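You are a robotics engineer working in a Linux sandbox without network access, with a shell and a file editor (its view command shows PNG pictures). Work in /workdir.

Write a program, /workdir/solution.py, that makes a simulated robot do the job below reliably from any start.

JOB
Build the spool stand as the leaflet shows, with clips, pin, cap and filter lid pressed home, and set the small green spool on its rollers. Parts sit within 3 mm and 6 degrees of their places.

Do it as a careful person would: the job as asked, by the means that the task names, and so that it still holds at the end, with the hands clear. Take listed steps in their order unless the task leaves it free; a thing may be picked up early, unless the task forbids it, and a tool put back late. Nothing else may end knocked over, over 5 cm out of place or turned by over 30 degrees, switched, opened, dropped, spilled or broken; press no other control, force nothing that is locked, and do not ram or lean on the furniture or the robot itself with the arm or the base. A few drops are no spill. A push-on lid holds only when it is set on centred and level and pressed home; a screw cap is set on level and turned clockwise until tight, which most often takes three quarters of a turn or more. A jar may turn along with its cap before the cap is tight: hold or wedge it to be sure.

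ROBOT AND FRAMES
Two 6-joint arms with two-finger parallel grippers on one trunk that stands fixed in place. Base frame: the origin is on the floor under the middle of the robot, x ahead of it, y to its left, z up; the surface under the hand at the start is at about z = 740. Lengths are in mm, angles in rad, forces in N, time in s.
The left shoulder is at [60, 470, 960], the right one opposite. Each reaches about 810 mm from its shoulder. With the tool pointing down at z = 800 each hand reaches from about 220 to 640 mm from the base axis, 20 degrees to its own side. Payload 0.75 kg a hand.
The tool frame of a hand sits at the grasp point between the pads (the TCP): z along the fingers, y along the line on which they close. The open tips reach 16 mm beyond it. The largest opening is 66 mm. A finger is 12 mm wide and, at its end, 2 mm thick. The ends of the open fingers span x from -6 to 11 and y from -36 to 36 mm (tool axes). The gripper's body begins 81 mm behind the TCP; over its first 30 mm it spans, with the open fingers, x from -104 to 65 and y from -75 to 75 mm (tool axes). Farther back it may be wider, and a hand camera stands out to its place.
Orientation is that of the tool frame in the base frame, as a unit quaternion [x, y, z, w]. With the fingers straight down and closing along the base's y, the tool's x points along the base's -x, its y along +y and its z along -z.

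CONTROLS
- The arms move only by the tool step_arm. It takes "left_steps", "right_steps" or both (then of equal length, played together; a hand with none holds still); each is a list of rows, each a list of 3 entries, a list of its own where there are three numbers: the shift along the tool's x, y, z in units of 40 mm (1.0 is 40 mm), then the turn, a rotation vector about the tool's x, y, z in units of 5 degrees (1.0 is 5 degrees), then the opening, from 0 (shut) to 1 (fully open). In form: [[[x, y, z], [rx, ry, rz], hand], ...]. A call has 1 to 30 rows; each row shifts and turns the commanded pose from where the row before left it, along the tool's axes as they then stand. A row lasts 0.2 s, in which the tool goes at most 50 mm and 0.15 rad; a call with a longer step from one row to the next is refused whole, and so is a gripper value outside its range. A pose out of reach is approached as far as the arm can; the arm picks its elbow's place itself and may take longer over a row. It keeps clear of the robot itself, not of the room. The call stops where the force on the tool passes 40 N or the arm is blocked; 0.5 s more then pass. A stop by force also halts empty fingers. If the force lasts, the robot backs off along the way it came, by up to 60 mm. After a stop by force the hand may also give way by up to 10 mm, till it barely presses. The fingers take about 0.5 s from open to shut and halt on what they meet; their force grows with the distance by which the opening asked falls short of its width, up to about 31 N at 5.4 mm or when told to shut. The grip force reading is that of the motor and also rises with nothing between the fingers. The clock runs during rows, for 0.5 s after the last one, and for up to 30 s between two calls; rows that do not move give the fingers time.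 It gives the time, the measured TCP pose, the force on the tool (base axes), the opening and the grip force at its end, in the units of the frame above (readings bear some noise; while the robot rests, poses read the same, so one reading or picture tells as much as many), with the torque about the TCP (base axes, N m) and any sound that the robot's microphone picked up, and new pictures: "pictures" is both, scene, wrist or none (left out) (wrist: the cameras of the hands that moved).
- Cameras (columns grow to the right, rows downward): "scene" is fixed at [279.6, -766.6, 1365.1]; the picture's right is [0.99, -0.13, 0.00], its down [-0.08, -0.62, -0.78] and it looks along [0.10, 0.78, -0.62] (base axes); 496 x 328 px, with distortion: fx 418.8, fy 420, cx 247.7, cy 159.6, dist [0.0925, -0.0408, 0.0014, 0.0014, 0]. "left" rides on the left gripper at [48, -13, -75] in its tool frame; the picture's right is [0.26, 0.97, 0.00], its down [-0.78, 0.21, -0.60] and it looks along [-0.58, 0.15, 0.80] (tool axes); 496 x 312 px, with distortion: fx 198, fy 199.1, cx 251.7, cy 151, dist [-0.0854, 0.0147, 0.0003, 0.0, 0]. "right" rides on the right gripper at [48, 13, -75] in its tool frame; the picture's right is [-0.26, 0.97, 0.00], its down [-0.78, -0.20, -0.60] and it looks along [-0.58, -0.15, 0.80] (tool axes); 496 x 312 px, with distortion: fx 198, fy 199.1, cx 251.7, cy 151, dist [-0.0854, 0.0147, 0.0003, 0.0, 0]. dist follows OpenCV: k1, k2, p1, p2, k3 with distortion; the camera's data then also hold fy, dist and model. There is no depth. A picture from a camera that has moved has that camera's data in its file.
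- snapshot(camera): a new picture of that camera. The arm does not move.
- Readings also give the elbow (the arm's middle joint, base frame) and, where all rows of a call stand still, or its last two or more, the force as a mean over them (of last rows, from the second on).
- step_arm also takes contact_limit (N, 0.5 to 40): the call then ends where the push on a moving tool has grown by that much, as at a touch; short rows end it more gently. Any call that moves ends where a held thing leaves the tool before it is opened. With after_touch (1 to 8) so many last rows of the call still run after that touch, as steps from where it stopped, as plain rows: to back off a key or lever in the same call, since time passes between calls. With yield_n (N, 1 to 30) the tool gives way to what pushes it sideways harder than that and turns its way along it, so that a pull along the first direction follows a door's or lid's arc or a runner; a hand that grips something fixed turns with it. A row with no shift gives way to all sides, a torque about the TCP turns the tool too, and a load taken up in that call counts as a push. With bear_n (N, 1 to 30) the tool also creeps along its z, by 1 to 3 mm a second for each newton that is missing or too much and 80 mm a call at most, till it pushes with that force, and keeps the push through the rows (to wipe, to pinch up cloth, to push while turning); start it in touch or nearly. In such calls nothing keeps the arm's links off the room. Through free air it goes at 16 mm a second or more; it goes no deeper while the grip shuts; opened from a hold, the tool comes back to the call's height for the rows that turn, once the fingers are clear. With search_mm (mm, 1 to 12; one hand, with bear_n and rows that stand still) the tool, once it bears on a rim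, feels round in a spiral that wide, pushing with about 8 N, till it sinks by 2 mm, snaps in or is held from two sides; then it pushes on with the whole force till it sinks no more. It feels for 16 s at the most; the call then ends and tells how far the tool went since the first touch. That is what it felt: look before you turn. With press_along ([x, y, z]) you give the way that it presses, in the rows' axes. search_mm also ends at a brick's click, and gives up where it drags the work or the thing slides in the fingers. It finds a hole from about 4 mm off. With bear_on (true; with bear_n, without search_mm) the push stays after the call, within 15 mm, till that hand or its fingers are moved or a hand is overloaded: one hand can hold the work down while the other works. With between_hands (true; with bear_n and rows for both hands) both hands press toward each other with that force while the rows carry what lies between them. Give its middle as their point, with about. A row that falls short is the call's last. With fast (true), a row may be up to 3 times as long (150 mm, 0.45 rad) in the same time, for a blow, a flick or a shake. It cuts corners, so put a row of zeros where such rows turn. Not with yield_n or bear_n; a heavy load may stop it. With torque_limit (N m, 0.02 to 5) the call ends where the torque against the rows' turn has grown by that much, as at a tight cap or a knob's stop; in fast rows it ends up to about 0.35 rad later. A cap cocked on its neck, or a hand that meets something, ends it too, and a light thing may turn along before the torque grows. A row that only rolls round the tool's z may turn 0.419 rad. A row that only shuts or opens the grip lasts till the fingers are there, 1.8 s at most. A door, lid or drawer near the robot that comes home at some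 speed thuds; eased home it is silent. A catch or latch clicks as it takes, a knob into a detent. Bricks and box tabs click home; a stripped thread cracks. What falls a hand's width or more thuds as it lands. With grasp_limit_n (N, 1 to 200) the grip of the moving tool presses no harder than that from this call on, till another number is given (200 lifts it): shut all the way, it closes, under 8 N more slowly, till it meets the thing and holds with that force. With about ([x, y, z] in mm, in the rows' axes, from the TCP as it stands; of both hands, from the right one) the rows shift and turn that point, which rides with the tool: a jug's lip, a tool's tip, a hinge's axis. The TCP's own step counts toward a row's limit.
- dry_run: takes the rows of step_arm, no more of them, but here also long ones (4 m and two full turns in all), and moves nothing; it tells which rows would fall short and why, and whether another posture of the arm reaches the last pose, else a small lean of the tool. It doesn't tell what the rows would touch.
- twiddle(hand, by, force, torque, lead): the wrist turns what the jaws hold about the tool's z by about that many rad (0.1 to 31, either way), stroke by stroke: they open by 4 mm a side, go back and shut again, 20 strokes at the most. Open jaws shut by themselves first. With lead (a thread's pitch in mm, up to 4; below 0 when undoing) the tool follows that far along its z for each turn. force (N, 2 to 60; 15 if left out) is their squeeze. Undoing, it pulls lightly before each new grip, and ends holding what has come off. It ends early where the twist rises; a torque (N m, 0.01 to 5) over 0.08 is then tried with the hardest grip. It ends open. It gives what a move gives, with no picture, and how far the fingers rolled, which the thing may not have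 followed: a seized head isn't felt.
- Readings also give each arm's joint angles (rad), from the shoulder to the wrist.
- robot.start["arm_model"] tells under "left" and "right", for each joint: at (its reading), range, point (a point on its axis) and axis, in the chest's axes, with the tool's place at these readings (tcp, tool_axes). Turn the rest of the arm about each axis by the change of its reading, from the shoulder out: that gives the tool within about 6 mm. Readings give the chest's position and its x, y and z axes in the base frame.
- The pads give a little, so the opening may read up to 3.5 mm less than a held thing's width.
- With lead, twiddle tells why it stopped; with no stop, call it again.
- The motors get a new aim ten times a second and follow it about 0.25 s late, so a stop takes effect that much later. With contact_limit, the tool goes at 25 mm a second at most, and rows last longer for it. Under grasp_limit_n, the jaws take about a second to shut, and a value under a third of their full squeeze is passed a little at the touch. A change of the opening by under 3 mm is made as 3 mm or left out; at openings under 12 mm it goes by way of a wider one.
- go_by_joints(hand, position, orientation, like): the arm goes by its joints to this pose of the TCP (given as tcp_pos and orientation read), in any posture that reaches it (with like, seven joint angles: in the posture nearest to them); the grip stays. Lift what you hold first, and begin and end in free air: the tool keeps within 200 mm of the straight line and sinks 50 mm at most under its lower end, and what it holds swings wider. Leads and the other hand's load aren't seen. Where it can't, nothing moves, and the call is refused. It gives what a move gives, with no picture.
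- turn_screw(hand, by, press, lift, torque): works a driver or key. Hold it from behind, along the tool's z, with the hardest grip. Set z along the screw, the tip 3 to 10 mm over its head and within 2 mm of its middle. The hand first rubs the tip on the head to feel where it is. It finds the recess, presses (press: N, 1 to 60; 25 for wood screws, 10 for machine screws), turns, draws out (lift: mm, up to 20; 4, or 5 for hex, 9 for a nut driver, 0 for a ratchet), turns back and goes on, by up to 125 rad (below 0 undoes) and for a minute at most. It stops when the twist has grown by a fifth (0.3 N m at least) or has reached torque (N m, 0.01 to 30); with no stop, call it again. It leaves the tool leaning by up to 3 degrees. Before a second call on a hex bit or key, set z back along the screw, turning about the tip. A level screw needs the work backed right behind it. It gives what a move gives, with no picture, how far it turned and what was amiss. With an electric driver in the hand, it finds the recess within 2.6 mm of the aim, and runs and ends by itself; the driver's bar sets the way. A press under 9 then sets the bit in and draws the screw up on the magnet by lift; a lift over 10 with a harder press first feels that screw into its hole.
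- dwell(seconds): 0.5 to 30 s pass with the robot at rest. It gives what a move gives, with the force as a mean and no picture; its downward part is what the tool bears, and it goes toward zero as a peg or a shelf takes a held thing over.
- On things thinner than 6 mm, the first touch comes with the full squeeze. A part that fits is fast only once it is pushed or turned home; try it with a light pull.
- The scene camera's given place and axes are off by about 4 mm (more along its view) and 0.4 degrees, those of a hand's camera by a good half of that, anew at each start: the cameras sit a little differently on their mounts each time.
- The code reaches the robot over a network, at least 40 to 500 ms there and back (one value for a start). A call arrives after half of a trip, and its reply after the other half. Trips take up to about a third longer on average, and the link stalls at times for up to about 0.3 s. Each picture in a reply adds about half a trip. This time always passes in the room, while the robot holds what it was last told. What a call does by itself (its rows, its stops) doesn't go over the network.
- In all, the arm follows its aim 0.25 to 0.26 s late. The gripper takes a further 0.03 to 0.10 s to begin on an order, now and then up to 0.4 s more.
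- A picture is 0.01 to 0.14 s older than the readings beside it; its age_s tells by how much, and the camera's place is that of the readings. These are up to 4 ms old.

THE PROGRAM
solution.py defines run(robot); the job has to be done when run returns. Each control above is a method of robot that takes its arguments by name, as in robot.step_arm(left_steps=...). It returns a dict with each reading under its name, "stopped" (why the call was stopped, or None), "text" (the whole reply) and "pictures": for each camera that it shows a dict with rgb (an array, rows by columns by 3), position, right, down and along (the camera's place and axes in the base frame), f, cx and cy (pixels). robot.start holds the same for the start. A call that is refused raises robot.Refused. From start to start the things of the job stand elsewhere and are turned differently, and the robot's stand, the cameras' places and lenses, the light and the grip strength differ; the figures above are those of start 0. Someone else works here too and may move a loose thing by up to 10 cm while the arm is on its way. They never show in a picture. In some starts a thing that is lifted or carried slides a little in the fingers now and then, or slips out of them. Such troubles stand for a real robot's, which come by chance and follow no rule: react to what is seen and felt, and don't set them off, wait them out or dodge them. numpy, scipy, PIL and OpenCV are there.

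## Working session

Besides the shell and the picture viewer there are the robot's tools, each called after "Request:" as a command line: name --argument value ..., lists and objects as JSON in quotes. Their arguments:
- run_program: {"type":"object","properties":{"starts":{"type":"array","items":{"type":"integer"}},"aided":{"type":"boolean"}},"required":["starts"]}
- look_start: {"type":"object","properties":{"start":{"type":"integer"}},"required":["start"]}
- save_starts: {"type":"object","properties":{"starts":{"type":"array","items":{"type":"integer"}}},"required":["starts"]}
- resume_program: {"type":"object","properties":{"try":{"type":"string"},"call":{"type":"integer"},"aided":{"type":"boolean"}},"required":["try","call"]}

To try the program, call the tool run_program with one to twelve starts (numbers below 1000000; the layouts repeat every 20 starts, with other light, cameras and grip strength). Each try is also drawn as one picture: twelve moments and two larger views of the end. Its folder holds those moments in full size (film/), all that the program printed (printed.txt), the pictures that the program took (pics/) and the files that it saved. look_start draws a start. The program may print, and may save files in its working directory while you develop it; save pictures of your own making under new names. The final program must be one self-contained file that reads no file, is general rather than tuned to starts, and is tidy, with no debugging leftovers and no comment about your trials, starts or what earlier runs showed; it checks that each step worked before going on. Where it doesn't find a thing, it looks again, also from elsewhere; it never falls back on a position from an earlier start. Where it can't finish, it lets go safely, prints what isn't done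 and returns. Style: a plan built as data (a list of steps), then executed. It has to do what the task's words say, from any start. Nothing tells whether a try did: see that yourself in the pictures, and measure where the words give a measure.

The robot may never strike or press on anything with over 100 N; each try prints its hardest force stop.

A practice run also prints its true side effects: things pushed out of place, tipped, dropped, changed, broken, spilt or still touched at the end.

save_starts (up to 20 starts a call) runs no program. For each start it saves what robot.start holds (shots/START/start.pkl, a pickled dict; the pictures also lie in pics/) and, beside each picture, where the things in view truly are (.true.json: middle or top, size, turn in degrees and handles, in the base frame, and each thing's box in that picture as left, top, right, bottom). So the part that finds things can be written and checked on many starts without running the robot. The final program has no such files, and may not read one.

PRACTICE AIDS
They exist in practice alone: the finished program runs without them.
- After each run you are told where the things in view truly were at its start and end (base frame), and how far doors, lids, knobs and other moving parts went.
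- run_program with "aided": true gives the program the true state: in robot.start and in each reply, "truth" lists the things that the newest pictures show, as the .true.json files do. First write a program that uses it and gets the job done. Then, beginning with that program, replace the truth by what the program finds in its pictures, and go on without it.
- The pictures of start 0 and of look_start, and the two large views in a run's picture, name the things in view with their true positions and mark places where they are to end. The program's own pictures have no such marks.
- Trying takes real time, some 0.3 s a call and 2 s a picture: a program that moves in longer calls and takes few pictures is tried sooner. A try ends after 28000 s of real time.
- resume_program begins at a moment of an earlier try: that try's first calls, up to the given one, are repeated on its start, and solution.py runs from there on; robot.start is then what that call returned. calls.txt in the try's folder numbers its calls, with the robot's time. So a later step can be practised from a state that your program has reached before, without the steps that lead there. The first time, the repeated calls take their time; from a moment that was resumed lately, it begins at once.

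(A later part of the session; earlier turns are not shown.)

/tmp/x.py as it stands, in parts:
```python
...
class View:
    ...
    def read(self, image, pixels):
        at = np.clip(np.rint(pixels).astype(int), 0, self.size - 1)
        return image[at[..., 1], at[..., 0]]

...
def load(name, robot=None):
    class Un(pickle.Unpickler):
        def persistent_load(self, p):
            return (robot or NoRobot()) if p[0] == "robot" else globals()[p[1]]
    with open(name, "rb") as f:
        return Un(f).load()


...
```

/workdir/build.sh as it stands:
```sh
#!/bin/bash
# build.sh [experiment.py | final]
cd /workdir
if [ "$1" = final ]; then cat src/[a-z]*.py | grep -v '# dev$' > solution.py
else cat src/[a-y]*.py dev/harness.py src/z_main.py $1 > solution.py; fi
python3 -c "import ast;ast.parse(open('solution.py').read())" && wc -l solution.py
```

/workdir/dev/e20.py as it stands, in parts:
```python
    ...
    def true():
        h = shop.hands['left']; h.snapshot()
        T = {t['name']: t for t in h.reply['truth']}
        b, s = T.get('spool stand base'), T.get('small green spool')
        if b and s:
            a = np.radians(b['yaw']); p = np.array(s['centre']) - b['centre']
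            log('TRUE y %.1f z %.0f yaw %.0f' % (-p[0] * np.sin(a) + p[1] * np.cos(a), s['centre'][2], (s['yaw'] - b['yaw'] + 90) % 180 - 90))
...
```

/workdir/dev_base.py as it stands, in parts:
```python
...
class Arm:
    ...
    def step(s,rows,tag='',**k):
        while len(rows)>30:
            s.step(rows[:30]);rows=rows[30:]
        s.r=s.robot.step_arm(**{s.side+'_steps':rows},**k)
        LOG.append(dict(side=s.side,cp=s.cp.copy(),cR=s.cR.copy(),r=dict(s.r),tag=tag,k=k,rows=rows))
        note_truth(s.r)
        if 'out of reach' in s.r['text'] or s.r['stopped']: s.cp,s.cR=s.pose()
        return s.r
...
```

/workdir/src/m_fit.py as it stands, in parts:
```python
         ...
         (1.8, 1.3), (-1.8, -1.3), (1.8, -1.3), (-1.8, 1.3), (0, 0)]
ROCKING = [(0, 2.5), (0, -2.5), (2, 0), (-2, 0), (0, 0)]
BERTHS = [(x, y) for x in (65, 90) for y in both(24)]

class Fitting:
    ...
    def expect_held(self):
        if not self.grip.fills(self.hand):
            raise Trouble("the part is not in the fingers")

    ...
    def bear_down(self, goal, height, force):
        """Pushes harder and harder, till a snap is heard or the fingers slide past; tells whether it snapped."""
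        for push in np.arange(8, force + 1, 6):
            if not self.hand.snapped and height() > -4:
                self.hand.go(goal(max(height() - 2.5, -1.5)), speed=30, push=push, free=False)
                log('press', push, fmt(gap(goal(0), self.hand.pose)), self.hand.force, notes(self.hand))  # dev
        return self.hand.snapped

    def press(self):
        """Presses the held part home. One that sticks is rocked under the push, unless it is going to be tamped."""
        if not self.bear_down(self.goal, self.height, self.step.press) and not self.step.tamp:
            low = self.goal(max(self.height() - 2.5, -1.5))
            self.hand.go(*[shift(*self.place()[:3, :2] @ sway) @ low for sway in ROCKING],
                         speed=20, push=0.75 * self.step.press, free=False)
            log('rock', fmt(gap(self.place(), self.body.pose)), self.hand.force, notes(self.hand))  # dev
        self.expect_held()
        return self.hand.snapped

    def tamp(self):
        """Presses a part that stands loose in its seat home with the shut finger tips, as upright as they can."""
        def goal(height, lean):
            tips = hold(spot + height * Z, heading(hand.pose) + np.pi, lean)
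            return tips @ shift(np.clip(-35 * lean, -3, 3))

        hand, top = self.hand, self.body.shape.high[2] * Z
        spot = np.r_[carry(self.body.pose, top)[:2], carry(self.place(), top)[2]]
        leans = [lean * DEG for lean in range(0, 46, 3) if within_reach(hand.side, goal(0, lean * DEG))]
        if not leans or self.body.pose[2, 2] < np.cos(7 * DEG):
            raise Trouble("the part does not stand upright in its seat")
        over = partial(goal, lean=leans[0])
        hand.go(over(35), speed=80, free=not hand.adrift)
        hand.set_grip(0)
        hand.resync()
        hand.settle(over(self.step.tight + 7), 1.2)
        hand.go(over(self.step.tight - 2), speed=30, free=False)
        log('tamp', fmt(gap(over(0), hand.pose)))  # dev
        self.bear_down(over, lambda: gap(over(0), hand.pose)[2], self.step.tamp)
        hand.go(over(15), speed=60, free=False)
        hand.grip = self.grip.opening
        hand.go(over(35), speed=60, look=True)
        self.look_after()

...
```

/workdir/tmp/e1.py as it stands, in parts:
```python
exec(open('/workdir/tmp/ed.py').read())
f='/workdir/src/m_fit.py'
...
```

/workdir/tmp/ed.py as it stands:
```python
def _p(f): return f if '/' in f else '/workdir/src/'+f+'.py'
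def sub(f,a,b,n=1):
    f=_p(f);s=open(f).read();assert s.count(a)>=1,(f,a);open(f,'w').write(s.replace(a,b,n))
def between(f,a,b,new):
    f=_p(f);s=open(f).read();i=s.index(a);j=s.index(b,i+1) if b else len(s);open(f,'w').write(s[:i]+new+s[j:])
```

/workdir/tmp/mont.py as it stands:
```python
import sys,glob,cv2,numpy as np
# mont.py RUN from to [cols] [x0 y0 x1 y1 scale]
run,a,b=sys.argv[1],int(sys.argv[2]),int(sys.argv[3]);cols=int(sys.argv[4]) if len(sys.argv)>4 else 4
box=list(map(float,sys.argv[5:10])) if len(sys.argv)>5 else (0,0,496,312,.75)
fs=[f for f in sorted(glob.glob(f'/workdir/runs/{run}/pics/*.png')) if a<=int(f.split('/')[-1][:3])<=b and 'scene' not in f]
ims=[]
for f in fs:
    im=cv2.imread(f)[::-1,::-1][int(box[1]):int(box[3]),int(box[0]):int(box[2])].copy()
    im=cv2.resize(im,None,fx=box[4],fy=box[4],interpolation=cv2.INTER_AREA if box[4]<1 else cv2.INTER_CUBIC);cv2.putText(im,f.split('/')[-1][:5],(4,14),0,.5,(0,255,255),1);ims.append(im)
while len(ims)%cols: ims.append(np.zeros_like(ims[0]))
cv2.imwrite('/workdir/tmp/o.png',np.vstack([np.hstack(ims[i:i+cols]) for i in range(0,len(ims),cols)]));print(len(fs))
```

Request:
run_program --starts '[448,454,440,441]'

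```text
start 448: the program ran to its end; ended at 584 s after 256 calls; force stops 0; side effects: none; picture: runs/057_start448/film.png
truly, at the start (base frame, mm): spool stand base middle [447.0, 13.0, 750.0], turned 153.0 degrees; side cheek middle [361.0, 335.0, 770.0], turned -80.0 degrees; spool roller middle [396.0, 251.0, 758.0], turned -80.0 degrees; side cheek middle [420.0, 346.0, 770.0], turned -80.0 degrees; spool roller middle [406.0, 197.0, 758.0], turned -80.0 degrees; filter pot middle [433.0, -193.0, 761.0], turned -82.0 degrees; filter wad middle [442.0, -263.0, 759.0], turned -82.0 degrees; guide pulley middle [517.0, -253.0, 751.0], turned -82.0 degrees; small green spool middle [513.0, 309.0, 814.0], turned -80.0 degrees; axle clip middle [358.0, -198.0, 756.0], turned -82.0 degrees; axle clip middle [365.0, -253.0, 756.0], turned -82.0 degrees; axle clip middle [373.0, -307.0, 756.0], turned -82.0 degrees; axle clip middle [380.0, -362.0, 756.0], turned -82.0 degrees; filter lid middle [452.0, -337.0, 752.0], turned -82.0 degrees; pulley pin middle [507.0, -183.0, 764.0], turned -82.0 degrees; pin cap middle [527.0, -327.0, 751.0], turned -82.0 degrees
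truly, at the end (base frame, mm): spool stand base middle [411.0, -20.0, 750.0], turned -34.0 degrees; side cheek middle [353.0, -21.0, 772.0], turned -34.0 degrees; spool roller middle [340.0, 27.0, 780.0], turned -33.0 degrees; side cheek middle [390.0, 35.0, 772.0], turned 146.0 degrees; spool roller middle [403.0, -15.0, 780.0], turned 147.0 degrees; filter pot middle [433.0, -194.0, 761.0], turned -82.0 degrees; filter wad middle [442.0, -263.0, 759.0], turned -82.0 degrees; guide pulley middle [517.0, -254.0, 751.0], turned -82.0 degrees; small green spool middle [513.0, 309.0, 814.0], turned -80.0 degrees; axle clip middle [384.0, -43.0, 798.0], turned 146.0 degrees; axle clip middle [321.0, -1.0, 798.0], turned -33.0 degrees; axle clip middle [359.0, 56.0, 798.0], turned -33.0 degrees; axle clip middle [422.0, 14.0, 798.0], turned -34.0 degrees; filter lid middle [452.0, -338.0, 752.0], turned -82.0 degrees; pulley pin middle [508.0, -184.0, 764.0], turned -82.0 degrees; pin cap middle [527.0, -328.0, 751.0], turned -83.0 degrees

start 454: the program ran to its end; ended at 371 s after 176 calls; force stops 0; side effects: none; picture: runs/057_start454/film.png
truly, at the start (base frame, mm): spool stand base middle [344.0, 90.0, 750.0], turned 96.0 degrees; side cheek middle [329.0, 453.0, 770.0], turned -89.0 degrees; spool roller middle [351.0, 364.0, 758.0], turned -89.0 degrees; side cheek middle [389.0, 454.0, 770.0], turned -89.0 degrees; spool roller middle [352.0, 309.0, 758.0], turned -89.0 degrees; filter pot middle [400.0, -157.0, 761.0], turned -87.0 degrees; filter wad middle [404.0, -226.0, 759.0], turned -87.0 degrees; guide pulley middle [479.0, -222.0, 751.0], turned -87.0 degrees; small green spool middle [475.0, 402.0, 814.0],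 turned -89.0 degrees; axle clip middle [325.0, -156.0, 756.0], turned -87.0 degrees; axle clip middle [328.0, -211.0, 756.0], turned -87.0 degrees; axle clip middle [332.0, -266.0, 756.0], turned -87.0 degrees; axle clip middle [335.0, -321.0, 756.0], turned -87.0 degrees; filter lid middle [409.0, -301.0, 752.0], turned -87.0 degrees; pulley pin middle [475.0, -152.0, 764.0], turned -87.0 degrees; pin cap middle [484.0, -297.0, 751.0], turned -87.0 degrees
truly, at the end (base frame, mm): spool stand base middle [380.0, -12.0, 750.0], turned -17.0 degrees; side cheek middle [325.0, -30.0, 772.0], turned -17.0 degrees; spool roller middle [299.0, 14.0, 780.0], turned -18.0 degrees; side cheek middle [346.0, 35.0, 772.0], turned 162.0 degrees; spool roller middle [371.0, -9.0, 780.0], turned 162.0 degrees; filter pot middle [399.0, -157.0, 761.0], turned -86.0 degrees; filter wad middle [403.0, -227.0, 759.0], turned -86.0 degrees; guide pulley middle [478.0, -222.0, 751.0], turned -86.0 degrees; small green spool middle [475.0, 404.0, 814.0], turned -89.0 degrees; axle clip middle [382.0, 23.0, 798.0], turned -18.0 degrees; axle clip middle [309.0, 46.0, 798.0], turned 162.0 degrees; axle clip middle [361.0, -42.0, 798.0], turned 162.0 degrees; axle clip middle [288.0, -19.0, 798.0], turned 162.0 degrees; filter lid middle [408.0, -302.0, 752.0], turned -86.0 degrees; pulley pin middle [473.0, -152.0, 764.0], turned -86.0 degrees; pin cap middle [483.0, -297.0, 751.0], turned -86.0 degrees

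start 440: the program ran to its end; ended at 387 s after 195 calls; force stops 0; side effects: none; picture: runs/057_start440/film.png
truly, at the start (base frame, mm): spool stand base middle [432.0, 56.0, 750.0], turned 91.0 degrees; side cheek middle [369.0, 394.0, 770.0], turned -84.0 degrees; spool roller middle [399.0, 308.0, 758.0], turned -84.0 degrees; side cheek middle [429.0, 400.0, 770.0], turned -84.0 degrees; spool roller middle [405.0, 253.0, 758.0], turned -84.0 degrees; filter pot middle [434.0, -185.0, 761.0], turned -75.0 degrees; filter wad middle [452.0, -253.0, 759.0], turned -75.0 degrees; guide pulley middle [524.0, -234.0, 751.0], turned -75.0 degrees; small green spool middle [519.0, 357.0, 814.0], turned -84.0 degrees; axle clip middle [360.0, -199.0, 756.0], turned -75.0 degrees; axle clip middle [374.0, -252.0, 756.0], turned -75.0 degrees; axle clip middle [388.0, -305.0, 756.0], turned -75.0 degrees; axle clip middle [402.0, -358.0, 756.0], turned -75.0 degrees; filter lid middle [471.0, -325.0, 752.0], turned -75.0 degrees; pulley pin middle [507.0, -166.0, 764.0], turned -75.0 degrees; pin cap middle [543.0, -306.0, 751.0], turned -75.0 degrees
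truly, at the end (base frame, mm): spool stand base middle [368.0, -16.0, 750.0], turned -34.0 degrees; side cheek middle [310.0, -18.0, 772.0], turned -34.0 degrees; spool roller middle [297.0, 31.0, 780.0], turned -34.0 degrees; side cheek middle [347.0, 39.0, 772.0], turned 146.0 degrees; spool roller middle [360.0, -11.0, 780.0], turned 146.0 degrees; filter pot middle [434.0, -185.0, 761.0], turned -76.0 degrees; filter wad middle [451.0, -253.0, 759.0], turned -75.0 degrees; guide pulley middle [524.0, -234.0, 751.0], turned -75.0 degrees; small green spool middle [519.0, 357.0, 814.0], turned -84.0 degrees; axle clip middle [316.0, 60.0, 798.0], turned 146.0 degrees; axle clip middle [379.0, 18.0, 798.0], turned -34.0 degrees; axle clip middle [278.0, 3.0, 798.0], turned -35.0 degrees; axle clip middle [341.0, -39.0, 798.0], turned 146.0 degrees; filter lid middle [470.0, -326.0, 752.0], turned -75.0 degrees; pulley pin middle [507.0, -166.0, 764.0], turned -75.0 degrees; pin cap middle [543.0, -307.0, 751.0], turned -75.0 degrees

start 441: the program ran to its end; ended at 411 s after 194 calls; force stops 0; side effects: none; picture: runs/057_start441/film.png
truly, at the start (base frame, mm): spool stand base middle [476.0, 100.0, 750.0], turned -74.0 degrees; side cheek middle [331.0, 474.0, 770.0], turned -85.0 degrees; spool roller middle [359.0, 387.0, 758.0], turned -85.0 degrees; side cheek middle [391.0, 479.0, 770.0], turned -85.0 degrees; spool roller middle [364.0, 333.0, 758.0], turned -85.0 degrees; filter pot middle [389.0, -148.0, 761.0], turned -75.0 degrees; filter wad middle [407.0, -215.0, 759.0], turned -75.0 degrees; guide pulley middle [480.0, -195.0, 751.0], turned -75.0 degrees; small green spool middle [480.0, 434.0, 814.0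], turned -85.0 degrees; axle clip middle [315.0, -163.0, 756.0], turned -75.0 degrees; axle clip middle [330.0, -216.0, 756.0], turned -75.0 degrees; axle clip middle [344.0, -269.0, 756.0], turned -75.0 degrees; axle clip middle [359.0, -322.0, 756.0], turned -75.0 degrees; filter lid middle [427.0, -287.0, 752.0], turned -75.0 degrees; pin cap middle [500.0, -267.0, 751.0], turned -75.0 degrees; spool stand fittings tray middle [415.0, -223.0, 748.0], turned -75.0 degrees
truly, at the end (base frame, mm): spool stand base middle [378.0, 18.0, 750.0], turned -23.0 degrees; side cheek middle [321.0, 7.0, 772.0], turned -23.0 degrees; spool roller middle [300.0, 53.0, 780.0], turned -24.0 degrees; side cheek middle [348.0, 68.0, 772.0], turned 156.0 degrees; spool roller middle [369.0, 22.0, 780.0], turned 156.0 degrees; filter pot middle [387.0, -149.0, 761.0], turned -75.0 degrees; filter wad middle [405.0, -217.0, 759.0], turned -75.0 degrees; guide pulley middle [478.0, -197.0, 751.0], turned -75.0 degrees; small green spool middle [480.0, 434.0, 814.0], turned -85.0 degrees; axle clip middle [356.0, -8.0, 798.0], turned 158.0 degrees; axle clip middle [286.0, 23.0, 798.0], turned 156.0 degrees; axle clip middle [313.0, 84.0, 798.0], turned -23.0 degrees; axle clip middle [383.0, 53.0, 798.0], turned -24.0 degrees; filter lid middle [425.0, -289.0, 752.0], turned -75.0 degrees; pulley pin middle [459.0, -129.0, 764.0], turned -75.0 degrees; pin cap middle [498.0, -269.0, 751.0], turned -75.0 degrees
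```

```bash
cd /workdir && ./build.sh final > /dev/null; python3 tmp/sum.py 057 | cut -c1-900; for d in runs/057_*; do echo $d; grep -E ' (rock|ease|press (14|20|26)) ' $d/printed.txt | cut -c1-150 | head -40; done
```

```text
## 057_start440
   16 things
   39:cheek(l3,0/0).ttt 54:cheek(l6,5/5).ttt.ttt 76:roller(l3,0/0).tttt 90:roller(l5,0/0).tttt 105:clip(r30,0/0).tttpppp 
   !123 rock [-1.9 -2.0 2.3 | 0.3 -0.0 -0.1] [ 5.1  9.9 14.6]
   !124 ease [-4.0 -4.8 5.5 | -0.5 0.5 -0.0] [ 0.3  0.1 -5.2]
  .ttppp 134:clip(r28,0/0).ttt 
   !146 ease [-2.2 1.1 9.9 | 0.0 0.4 0.0] [-1.3 -1.3 -4.2]
  .tttpp 156:clip(r22,0/0).tt 
   !168 ease [0.5 -0.4 12.4 | -0.2 0.1 0.0] [ 1.4  0.1 -5. ]
  .ttpp 177:clip(r23,0/0).ttpp
## 057_start441
   16 things
   31:cheek(l3,0/0).tttt 46:cheek(l8,10/10).ttt.?0ttt 67:roller(l2,0/0).t.tttt 84:roller(l6,0/0).tttt 99:clip(r52,10/10*).tttpppp 
   !115 rock [0.9 3.1 0.4 | -0.1 0.1 -0.2] [ 9.1 11.9 12.6]
   !116 ease [1.5 4.5 9.2 | 0.0 -0.1 -0.3] [-2.8 -2.2 -4.6]
  .<4,-1,11>ttpppp 127:clip(r51,10/10*)?10.tppp 141:clip(r22,0/0).ttppp 157:clip(r22,0/0).ttpppp 
   !173 rock [1.6 4.0 1.5 | 0.4 0.1 -0.2] [-5.2 -8.  19.8]
   !174 ease [1.2 4.2 3.2 | 0.4 0.2 -0.3] [ 0.5  1.5 -5.6]
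  .ttpppp 
   !183 rock [1.0 3.1 2.3 | 0.1 0.4 -0.4] [ 0.1  1.8 16.6]
   !184 ease [0.6 2.3 10.7 | -0.1 0.5 -0.5] [ 0.1  0.2 -4.9]
  .<2,-3,8>tpp
## 057_start448
   16 things
   49:cheek(l5,5/5).ttttt 67:cheek(l7,2/0).t.tttt 86:roller(l7,0/10).tttt 100:roller(l5,0/0).tttt 115:clip(r50,10/10*).ttpppp 
   !130 rock [2.5 4.1 2.4 | 0.3 0.0 0.2] [ 4.2  3.9 17.1]
   !131 ease [2.6 5.3 9.0 | 0.6 0.0 0.4] [ 5.1  6.  -3.3]
  .ttpppp 
   !140 rock [1.3 0.9 -1.3 | -0.2 0.2 -0.0] [ 0.4 -1.8 16.2] heard: snap
   143:clip(r51,10/10*).ttpppp 
   !158 rock [-1.4 -2.1 1.1 | 0.6 -0.4 -0.2] [-1.9 -6.7 16.6]
   !159 ease [-0.5 -1.3 7.5 | 1.0 -0.9 -0.3] [ 7.3 11.7 -2.7]
  .ttpppp 
   !168 rock [-2.0 -3.1 0.9 | 0.3 -0.1 -0.1] [-2.3 -5.9 15.2]
   !169 ease [-2.3 -2.0 9.2 | 0.8 -0.1 -0.3] [ 5.5 11.  -3.3]
  .ttpppp 
   !178 rock [-2.3 -3.4 0.8 | 0.7 -0.3 -0.1] [ 0.8  0.5 15.2]
   !179 ease [-0.6 -1.6 10.9 | 1.4 -1.0 -0.2] [ 7.5 11.7 -3.9]
  .tpp 187:clip(r22,0/0).t 
   !198 ease [-1.5 3.4 14.6 | 0.1 -0.4 0.0] [ 0.7  0.2 -4.3]
  .ttpp 207:clip(r22,0/0).<-3,1,-8>..<4,-0,10>tttt 
   !222 ease [1.4 -1.9 13.4 | 0.8 -0.7 -0.2] [ 1.1  2.6 -5.3]
  .<5,-0,13>t 
   !226 ease [0.7 2.8 17.3 | 0.8 -0.1 -0.0] [ 0.6  1.1 -5.3]
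  .<4,-0,13>tttt 
   !233 ease [1.7 -1.1 12.8 | 0.8 -0.7 -0.4] [ 1.5  3.3 -4.6]
  ..ttpppp 
   !243 rock [-1.1 -1.3 3.0 | 0.3 -0.6 -0.1] [-0.6 -3.4 14.2]
   !244 ease [-1.2 -0.9 10.3 | 0.2 -0.5 -0.3] [ 1.1  1.8 -5.3]
  .tttpp
## 057_start454
   16 things
   34:cheek(l4,0/0).tttt 50:cheek(l8,10/10).ttt 67:roller(l4,0/0).tttt 83:roller(l5,0/0).tttt 99:clip(r29,0/0).t 
   !109 ease [-1.4 4.1 16.4 | 0.4 -0.4 0.5] [ 9.1 13.6 -1.8]
  .tpp 117:clip(r24,0/0).tppp 132:clip(r22,0/0).ttpppp 
   !149 rock [-0.9 -0.0 2.1 | 0.4 -0.2 0.1] [-4.7 -6.1 20.5]
   !150 ease [-1.4 -0.6 4.8 | 0.2 -0.1 0.1] [ 1.4 -0.4 -5.5]
  ?10.ttppp 160:clip(r22,0/0).ttpp
runs/057_start440
120 press 14 [-0.0 0.7 2.7 | 0.2 -0.0 -0.1] [-3.1 -7.2 14.2] 
121 press 20 [0.1 0.7 2.5 | 0.3 -0.0 -0.1] [-0.9 -2.4 20.5] 
122 press 26 [-0.0 0.5 2.4 | 0.3 -0.0 -0.1] [ 5.7  9.3 25. ] 
123 rock [-1.9 -2.0 2.3 | 0.3 -0.0 -0.1] [ 5.1  9.9 14.6] 
124 ease [-4.0 -4.8 5.5 | -0.5 0.5 -0.0] [ 0.3  0.1 -5.2] 
130 press 14 [0.4 1.0 0.7 | 0.4 -0.1 -0.1] [-3.2 -7.6  5.6] 
131 press 20 [1.1 1.7 -0.4 | 0.2 0.1 -0.0] [-0.1 -3.2 18.2] heard: snap
146 ease [-2.2 1.1 9.9 | 0.0 0.4 0.0] [-1.3 -1.3 -4.2] 
153 press 14 [-0.6 3.4 -3.1 | 0.7 -0.1 0.1] [-6.1 -5.4 16.2] heard: snap
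168 ease [0.5 -0.4 12.4 | -0.2 0.1 0.0] [ 1.4  0.1 -5. ] 
174 press 14 [-3.3 -0.2 -3.7 | -0.3 0.6 0.1] [-6.2 -8.3 15.8] heard: snap
190 press 14 [-3.4 0.2 -1.4 | -0.3 0.5 0.3] [-6.1 -6.5 20.5] heard: snap
runs/057_start441
112 press 14 [-0.1 0.8 1.7 | 0.2 0.1 -0.1] [-2.7 -3.4 17.2] 
113 press 20 [0.3 1.3 1.2 | 0.3 -0.1 -0.1] [ 6.4  7.5 21.8] 
114 press 26 [-0.1 0.3 0.4 | 0.1 0.1 -0.1] [-1.  -1.1 25.4] 
115 rock [0.9 3.1 0.4 | -0.1 0.1 -0.2] [ 9.1 11.9 12.6] 
116 ease [1.5 4.5 9.2 | 0.0 -0.1 -0.3] [-2.8 -2.2 -4.6] 
122 press 14 [0.3 0.2 0.0 | -0.1 -0.1 -0.1] [ -8.4 -12.   15.3] 
123 press 20 [0.2 -0.6 -0.9 | 0.1 -0.2 0.0] [ 3.7  5.8 21.8] 
124 press 26 [-0.0 -0.8 -1.3 | -0.1 0.0 -0.4] [ -7.8 -12.5  22.3] heard: snap
137 press 14 [-0.1 -0.1 -0.0 | 0.0 0.1 -0.1] [ 0.2 -3.3  9.4] 
138 press 20 [0.1 0.8 -1.1 | 0.0 0.1 -0.2] [ -4.9 -13.5  23. ] heard: snap
153 press 14 [0.9 0.9 -0.6 | 0.6 -0.3 -0.1] [ 3.8  5.4 16.5] 
154 press 20 [1.2 1.6 -1.4 | 0.4 -0.3 -0.1] [-2.9 -6.8 17.9] heard: snap
170 press 14 [-0.0 0.4 2.4 | 0.2 0.0 -0.3] [-1.  -2.1 19. ] 
171 press 20 [0.2 0.7 2.2 | 0.3 -0.0 -0.2] [ 0.5  0.9 22.7] 
172 press 26 [0.4 0.7 1.4 | 0.0 0.2 -0.3] [-1.3 -5.7 27.2] 
173 rock [1.6 4.0 1.5 | 0.4 0.1 -0.2] [-5.2 -8.  19.8] 
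174 ease [1.2 4.2 3.2 | 0.4 0.2 -0.3] [ 0.5  1.5 -5.6] 
180 press 14 [-0.4 0.4 3.0 | 0.2 0.1 -0.2] [-0.7 -2.2 18.1] 
181 press 20 [-0.4 0.5 2.6 | 0.2 0.2 -0.2] [ 1.1  2.1 22.9] 
182 press 26 [-0.2 0.0 2.2 | 0.1 0.3 -0.4] [ 0.8  0.5 28.1] 
183 rock [1.0 3.1 2.3 | 0.1 0.4 -0.4] [ 0.1  1.8 16.6] 
184 ease [0.6 2.3 10.7 | -0.1 0.5 -0.5] [ 0.1  0.2 -4.9] 
189 press 14 [0.3 -1.4 -0.2 | -0.2 0.4 -0.6] [-0.6 -4.  18.3] heard: snap
runs/057_start448
127 press 14 [0.2 1.0 2.6 | 0.5 -0.3 0.2] [ 0.  -2.1 14.8] 
128 press 20 [0.3 0.9 2.5 | 0.4 -0.0 0.2] [-4.4 -6.5 19.1] 
129 press 26 [0.6 1.0 2.4 | 0.3 0.0 0.2] [-3.8 -8.3 24.6] 
130 rock [2.5 4.1 2.4 | 0.3 0.0 0.2] [ 4.2  3.9 17.1] 
131 ease [2.6 5.3 9.0 | 0.6 0.0 0.4] [ 5.1  6.  -3.3] 
137 press 14 [-0.1 -0.5 -1.0 | 0.1 0.0 0.0] [ 0.9  0.  17.5] 
138 press 20 [-0.1 -0.6 -1.0 | 0.0 0.1 0.0] [-2.  -2.7 23.5] 
139 press 26 [0.2 -0.8 -1.3 | 0.1 0.0 0.0] [-3.3 -5.2 27.9] 
140 rock [1.3 0.9 -1.3 | -0.2 0.2 -0.0] [ 0.4 -1.8 16.2] heard: snap
155 press 14 [0.9 1.3 1.4 | 0.3 -0.3 -0.1] [-3.6 -7.1 16.4] 
156 press 20 [1.1 1.5 1.3 | 0.5 -0.4 -0.1] [-0.6  0.8 22.5] 
157 press 26 [1.1 1.3 1.2 | 0.5 -0.4 -0.1] [-2.4 -3.7 27.8] 
158 rock [-1.4 -2.1 1.1 | 0.6 -0.4 -0.2] [-1.9 -6.7 16.6] 
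159 ease [-0.5 -1.3 7.5 | 1.0 -0.9 -0.3] [ 7.3 11.7 -2.7] 
165 press 14 [0.9 1.1 0.9 | 0.5 -0.1 0.0] [-2.5 -6.4 16.3] 
166 press 20 [0.9 1.1 0.8 | 0.5 -0.1 0.0] [ 2.2  3.1 20.7] 
167 press 26 [0.8 1.1 0.6 | 0.4 -0.2 0.0] [-3.9 -7.1 25.3] 
168 rock [-2.0 -3.1 0.9 | 0.3 -0.1 -0.1] [-2.3 -5.9 15.2] 
169 ease [-2.3 -2.0 9.2 | 0.8 -0.1 -0.3] [ 5.5 11.  -3.3] 
175 press 14 [2.0 2.2 0.7 | 0.7 -0.4 0.0] [ 3.   4.8 17.3] 
176 press 20 [2.0 2.1 0.7 | 0.7 -0.5 -0.1] [ 1.7  0.1 20.7] 
177 press 26 [2.1 2.1 0.6 | 0.7 -0.5 -0.1] [ 2.   2.  27.1] 
178 rock [-2.3 -3.4 0.8 | 0.7 -0.3 -0.1] [ 0.8  0.5 15.2] 
179 ease [-0.6 -1.6 10.9 | 1.4 -1.0 -0.2] [ 7.5 11.7 -3.9] 
184 press 14 [0.9 0.5 -1.9 | 0.3 -0.0 -0.1] [ 1.2  1.3 16.7] heard: snap
198 ease [-1.5 3.4 14.6 | 0.1 -0.4 0.0] [ 0.7  0.2 -4.3] 
204 press 14 [1.1 1.1 -0.9 | 0.4 -0.3 -0.2] [-1.7 -3.6 15.2] heard: snap
222 ease [1.4 -1.9 13.4 | 0.8 -0.7 -0.2] [ 1.1  2.6 -5.3] 
226 ease [0.7 2.8 17.3 | 0.8 -0.1 -0.0] [ 0.6  1.1 -5.3] 
233 ease [1.7 -1.1 12.8 | 0.8 -0.7 -0.4] [ 1.5  3.3 -4.6] 
240 press 14 [2.0 0.9 3.2 | 0.3 -0.5 -0.0] [-2.4 -5.  15.5] 
241 press 20 [2.0 0.7 3.2 | 0.3 -0.5 0.2] [ 0.5 -1.9 20.6] 
242 press 26 [1.8 0.4 3.0 | 0.2 -0.4 0.1] [ 0.4 -0.3 24.4] 
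243 rock [-1.1 -1.3 3.0 | 0.3 -0.6 -0.1] [-0.6 -3.4 14.2] 
244 ease [-1.2 -0.9 10.3 | 0.2 -0.5 -0.3] [ 1.1  1.8 -5.3] 
251 press 14 [0.4 1.4 -0.2 | 0.6 -0.1 -0.0] [ 4.1  5.1 16.9] heard: snap
runs/057_start454
109 ease [-1.4 4.1 16.4 | 0.4 -0.4 0.5] [ 9.1 13.6 -1.8] 
114 press 14 [-0.6 -1.2 0.0 | -0.1 -0.1 -0.1] [ 3.2  5.3 18.1] heard: snap
128 press 14 [-1.2 -0.4 -0.1 | -0.3 -0.0 0.0] [5.5 9.8 9.7] 
129 press 20 [-1.9 -1.1 -1.2 | -0.3 -0.0 0.0] [ 4.4  7.4 25.4] heard: snap
146 press 14 [-0.3 2.9 2.4 | 0.5 -0.3 -0.1] [-3.2 -4.2 16.3] 
147 press 20 [0.0 3.1 2.2 | 0.6 -0.4 0.1] [ 3.4  5.3 24.2] 
148 press 26 [0.0 3.0 2.1 | 0.6 -0.4 0.1] [ 0.  -0.8 27.1] 
149 rock [-0.9 -0.0 2.1 | 0.4 -0.2 0.1] [-4.7 -6.1 20.5] 
150 ease [-1.4 -0.6 4.8 | 0.2 -0.1 0.1] [ 1.4 -0.4 -5.5] 
156 press 14 [0.6 0.7 0.4 | 0.2 -0.3 0.0] [-3.4 -4.1 14.9] 
157 press 20 [1.1 0.9 -0.4 | 0.3 -0.3 0.0] [ 5.3  6.5 20.4] heard: snap
171 press 14 [1.0 -3.0 -2.9 | -0.6 -0.1 -0.2] [ 0.7 -3.6 13.2] heard: snap
```

```bash
cd /workdir && python3 - <<'EOF'
exec(open('/workdir/tmp/ed.py').read())
sub('m_fit','''ROCKING = [(0, 2.5), (0, -2.5), (2, 0), (-2, 0), (0, 0)]
''','')
between('m_fit','    def press(self):','    def tamp(self):','''    def press(self):
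        self.bear_down(self.goal, self.height, self.step.press)
        self.expect_held()
        return self.hand.snapped

''')
EOF
./build.sh final; cat runs/049_start454/printed.txt; ls runs/049_start454/pics/*.png | sed 's/.*\///;s/.png//' | awk -F_ '$1>250{printf "%s ", $0}'
```

```text
2133 solution.py
roller in its notches, attempt 1: the part is not in the fingers
clip over an axle, attempt 1: the part does not go home
clip over an axle, attempt 1: the part is not as it was
clip over an axle, attempt 2: the part is not in the fingers
clip over an axle, attempt 3: the part is not in the fingers
clip over an axle, attempt 4: the part is not in the fingers
clip over an axle, attempt 5: the fingers do not get round the part
clip over an axle, attempt 6: the part is not in the fingers
clip over an axle, attempt 7: the fingers do not get round the part
clip over an axle, attempt 8: the part is not in the fingers
Giving up: the part is not in the fingers. Not done: clip over an axle, clip over an axle, filter pot in its hole, wad in the pot, lid on the pot, pin in its hole, pulley on the pin, cap on the pin, spool on the rollers.
253_right 254_right 256_right 257_right 262_right 263_right 269_right 270_right 274_right 275_right 283_right 290_right 291_right 292_right 294_right 297_right 299_right 300_right 306_right 307_right 316_right 317_right 318_right 319_right 320_right 322_right 325_right 326_right 328_right 329_right 330_right 332_right 335_right 336_right 337_right 338_right 339_right 342_right 345_right 346_right 347_right 348_right 349_right 353_right 354_right 355_right 357_right 358_right 360_right 363_right 364_right 365_right 366_right 367_right 371_right 373_right 374_right 375_right 376_right 377_right 378_right 381_right 384_right 
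```

```bash
cd /workdir && python3 tmp/mont.py 049_start454 306 328 4 0 0 496 312 0.8
```

```text
11
```

View /workdir/tmp/o.png

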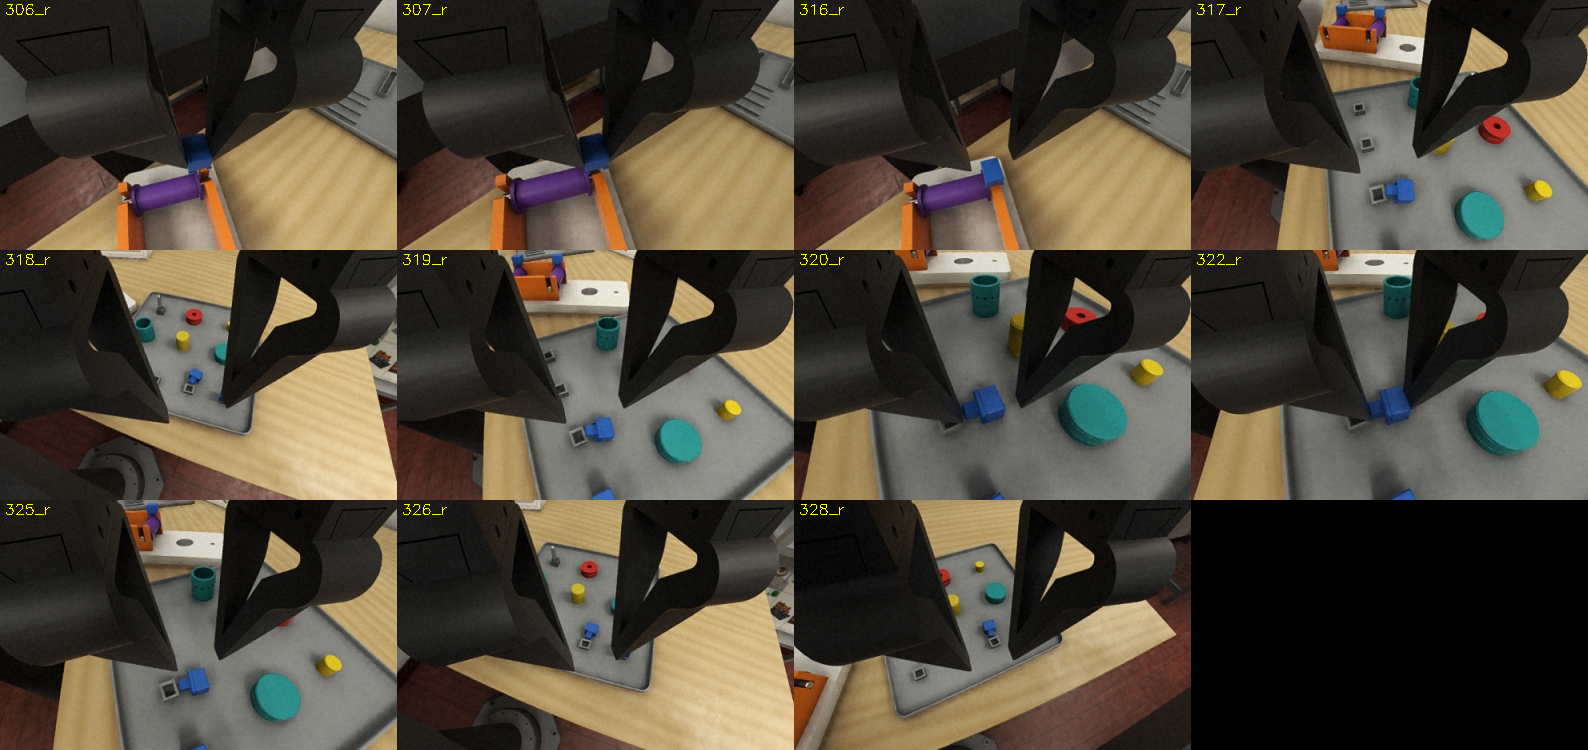

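```bash
cd /workdir && cp -r src old/src_057 && python3 tmp/mont.py 049_start454 319 322 3 140 100 320 260 3 && cat src/c_solid.py | sed -n 1,162p | head -170
```

```text
3
# ---------------------------------------------------------------- solids


@dataclass
class Solid:
    """A box or a cylinder (along its own z), possibly cut out of its shape."""
    round: bool
    at: np.ndarray
    half: np.ndarray
    colour: str = None
    cut: bool = False
    edges: str = "all"

    @property
    def corners(self):
        return carry(self.at, (np.indices((2, 2, 2)).reshape(3, -1).T * 2 - 1) * self.half)

    def distance(self, points):
        """How far points (shape axes) lie outside; negative within."""
        local = np.abs(carry(inverse(self.at), points))
        if self.round:
            local = np.c_[np.hypot(local[:, 0], local[:, 1]), 0 * local[:, 0], local[:, 2]]
        beyond = local - self.half
        return np.linalg.norm(np.maximum(beyond, 0), axis=1) + np.minimum(beyond.max(1), 0)

    def span(self, origin, rays):
        """Where rays enter and leave, and the normals there (shape axes)."""
        R = self.at[:3, :3]
        o, d = (origin - self.at[:3, 3]) @ R, rays @ R
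        d = np.where(np.abs(d) < 1e-9, 1e-9, d)
        near, far = (-np.sign(d) * self.half - o) / d, (np.sign(d) * self.half - o) / d
        if self.round:
            a, b = d[:, 0] ** 2 + d[:, 1] ** 2, d[:, :2] @ o[:2]
            root = b * b - a * (o[:2] @ o[:2] - self.half[0] ** 2)
            root = np.where(root > 0, np.sqrt(np.abs(root)), -1e6)
            near[:, :2], far[:, :2] = ((-b - root) / a)[:, None], ((-b + root) / a)[:, None]
        ends = []
        for t, axis, sign in ((near.max(1), near.argmax(1), -1), (far.min(1), far.argmin(1), 1)):
            normal = np.eye(3)[axis] * np.sign(d) * sign
            if self.round:
                normal = np.where(axis[:, None] < 2, unit((o + d * t[:, None]) * (1, 1, 0)), normal)
            ends += [t, normal @ R.T]
        return ends

    def outline(self, eye, spacing):
        """Points and tangents (shape axes) on the edges and, seen from eye, on the limbs."""
        points, tangents = [], []
        levels = (1,) if self.edges == "top" else (1, -1)
        if self.round:
            a = strokes(2 * np.pi * self.half[0], spacing) * np.pi
            for level in levels:
                points.append(np.c_[np.cos(a), np.sin(a), np.full(len(a), level)])
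                tangents.append(np.c_[-np.sin(a), np.cos(a), 0 * a])
            o = carry(inverse(self.at), eye)
            ratio = self.half[0] / max(np.hypot(o[0], o[1]), 1e-6)
            if ratio < 1 and self.edges == "all" and not self.cut:
                s = strokes(2 * self.half[2], spacing)
                for a in np.arctan2(o[1], o[0]) + np.array([1, -1]) * np.arccos(ratio):
                    points.append(np.c_[np.full(len(s), np.cos(a)), np.full(len(s), np.sin(a)), s])
                    tangents.append(np.tile(Z, (len(s), 1)))
        else:
            for axis in range(3 if self.edges == "all" else 2):
                s = strokes(2 * self.half[axis], spacing)
                for u in (1, -1):
                    for v in levels:
                        points.append(np.insert(np.tile([u, v], (len(s), 1)).astype(float), axis, s, 1))
                        tangents.append(np.tile(np.eye(3)[axis], (len(s), 1)))
        return carry(self.at, np.vstack(points) * self.half), np.vstack(tangents) @ self.at[:3, :3].T


class Hull:
    """The convex solid that wraps some points."""
    cut, edges, colour = False, "all", None

    def __init__(self, points):
        hull = ConvexHull(points)
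        self.corners, self.planes = hull.points, hull.equations
        self.ridges = [self.corners[np.delete(hull.simplices[a], k)]
                       for a, beside in enumerate(hull.neighbors) for k, b in enumerate(beside)
                       if a < b and self.planes[a, :3] @ self.planes[b, :3] < 0.99]

    def span(self, origin, rays):
        towards = rays @ self.planes[:, :3].T
        t = -(self.planes[:, :3] @ origin + self.planes[:, 3]) / np.where(np.abs(towards) < 1e-9, 1e-9, towards)
        near, far = np.where(towards < 0, t, -1e9), np.where(towards < 0, 1e9, t)
        return near.max(1), self.planes[near.argmax(1), :3], far.min(1), self.planes[far.argmin(1), :3]

    def outline(self, eye, spacing):
        points = [a + (b - a) * (strokes(np.linalg.norm(b - a), spacing)[:, None] + 1) / 2 for a, b in self.ridges]
        return np.vstack(points), np.repeat([unit(b - a) for a, b in self.ridges], list(map(len, points)), 0)


def strokes(length, spacing):
    """Evenly spaced places between -1 and 1 along a line of this length."""
    count = max(2, int(length / spacing))
    return (np.arange(count) + 0.5) / count * 2 - 1


def box(x, y, z, **more):
    """A box from its extents along the three axes."""
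    extent = np.array([x, y, z], float)
    return Solid(False, pose(extent.mean(1)), np.diff(extent)[:, 0] / 2, **more)


def post(diameter, z, x=0.0, y=0.0, **more):
    """An upright cylinder."""
    return Solid(True, shift(x, y, np.mean(z)), np.array([diameter, diameter, z[1] - z[0]]) / 2, **more)


def shaft(diameter, y, **more):
    """A cylinder along y."""
    at = shift(y=np.mean(y)) @ spin(X, -np.pi / 2)
    return Solid(True, at, np.array([diameter, diameter, y[1] - y[0]]) / 2, **more)


def both(half):
    return -half, half


@dataclass
class Shape:
    colour: str
    solids: list

    def __post_init__(self):
        self.corners = np.vstack([solid.corners for solid in self.solids])
        self.low, self.high = self.corners.min(0), self.corners.max(0)
        self.middle, self.radius = (self.low + self.high) / 2, np.linalg.norm(self.high - self.low) / 2
        for solid in self.solids:
            solid.colour = solid.colour or self.colour

    def hit(self, origin, rays):
        """Distance, normal and colour index where each ray first meets the shape."""
        depth, normal, colour = np.full(len(rays), np.inf), np.zeros_like(rays), np.zeros(len(rays), int)
        cuts = [s.span(origin, rays) for s in self.solids if s.cut]
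        for solid in self.solids:
            if solid.cut:
                continue
            t, n, leave, _ = solid.span(origin, rays)
            for start, _, end, wall in cuts:
                within = (start <= t + 1e-3) & (t < end)
                t, n = np.where(within, end, t), np.where(within[:, None], -wall, n)
            first = (t < leave - 1e-3) & (t > 0) & (t < depth)
            depth[first], normal[first], colour[first] = t[first], n[first], COLOUR[solid.colour]
        return depth, normal, colour


def cast(placed, rays):
    """First hit of camera rays on (shape, pose in the camera's frame) pairs."""
    depth, normal = np.full(len(rays), np.inf), np.zeros_like(rays)
    owner, colour = np.full(len(rays), -1), np.full(len(rays), COLOUR["grey"])
    for index, (shape, T) in enumerate(placed):
        centre = carry(T, shape.middle)
        close = np.flatnonzero(centre @ centre - (rays @ centre) ** 2 < shape.radius ** 2)
        if len(close):
            t, n, c = shape.hit(inverse(T)[:3, 3], rays[close] @ T[:3, :3])
            first = t < depth[close]
            at = close[first]
            depth[at], normal[at], owner[at], colour[at] = t[first], n[first] @ T[:3, :3].T, index, c[first]
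    return depth, normal, owner, colour
```

View /workdir/tmp/o.png

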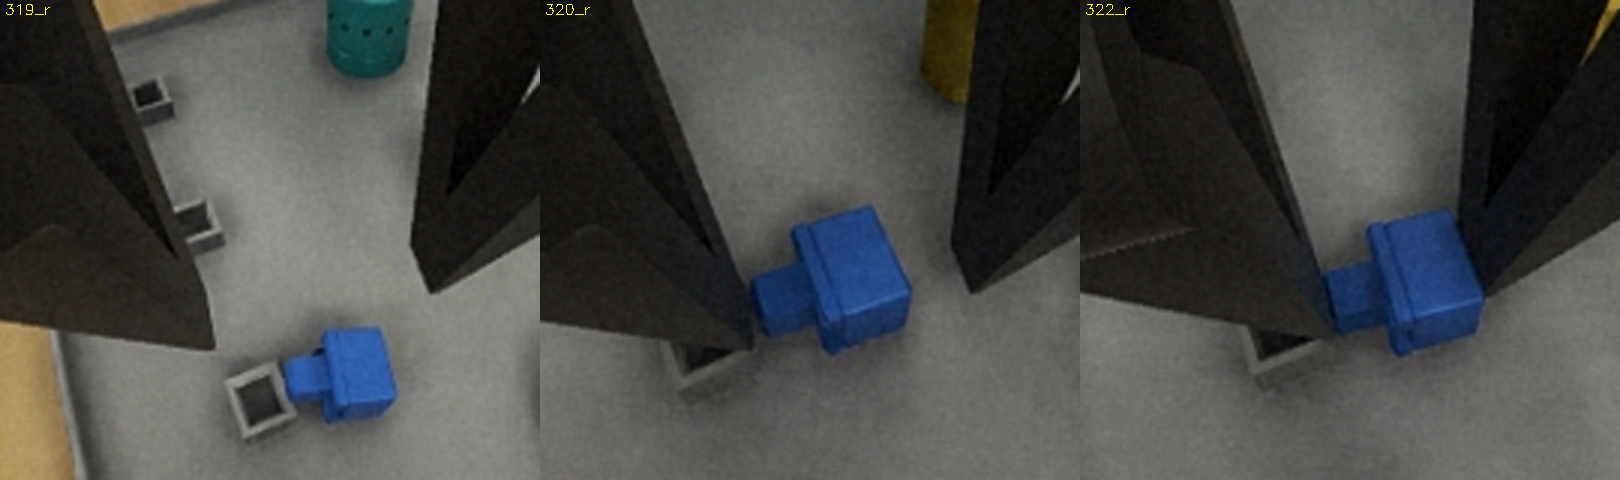

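```bash
cd /workdir && python3 - <<'EOF'
import json,glob
f=sorted(glob.glob('shots/*/pics/*right.true.json')+glob.glob('shots/*/*right*.true.json'))[0]
d=json.load(open(f))
for t in (d if isinstance(d,list) else d.get('things',d)):
    if 'clip' in str(t)[:200]: print(t); break
EOF
python3 tmp/mont.py 049_start454 256 257 2 170 120 300 230 6; ls runs/057_start440 | grep clip | head -20
```

```text
{'name': 'axle clip', 'centre': [360.0, -199.0, 756.0], 'size': [18.0, 14.0, 24.0], 'yaw': -75.0, 'tilt': 0, 'foot_top_z': [744.0, 768.0], 'box': [263, 46, 276, 59]}
2
v0107_clip_hover.jpg
v0107_clip_hover.pkl
v0108_clip_around.jpg
v0108_clip_around.pkl
v0112_clip_shut.jpg
v0112_clip_shut.pkl
v0114_clip_load.jpg
v0114_clip_load.pkl
v0114_clip_seat.jpg
v0114_clip_seat.pkl
v0115_clip_seat.jpg
v0115_clip_seat.pkl
v0125_clip_load.jpg
v0125_clip_load.pkl
v0125_clip_seat.jpg
v0125_clip_seat.pkl
v0126_clip_seat.jpg
v0126_clip_seat.pkl
v0134_clip_left.jpg
v0134_clip_left.pkl
```

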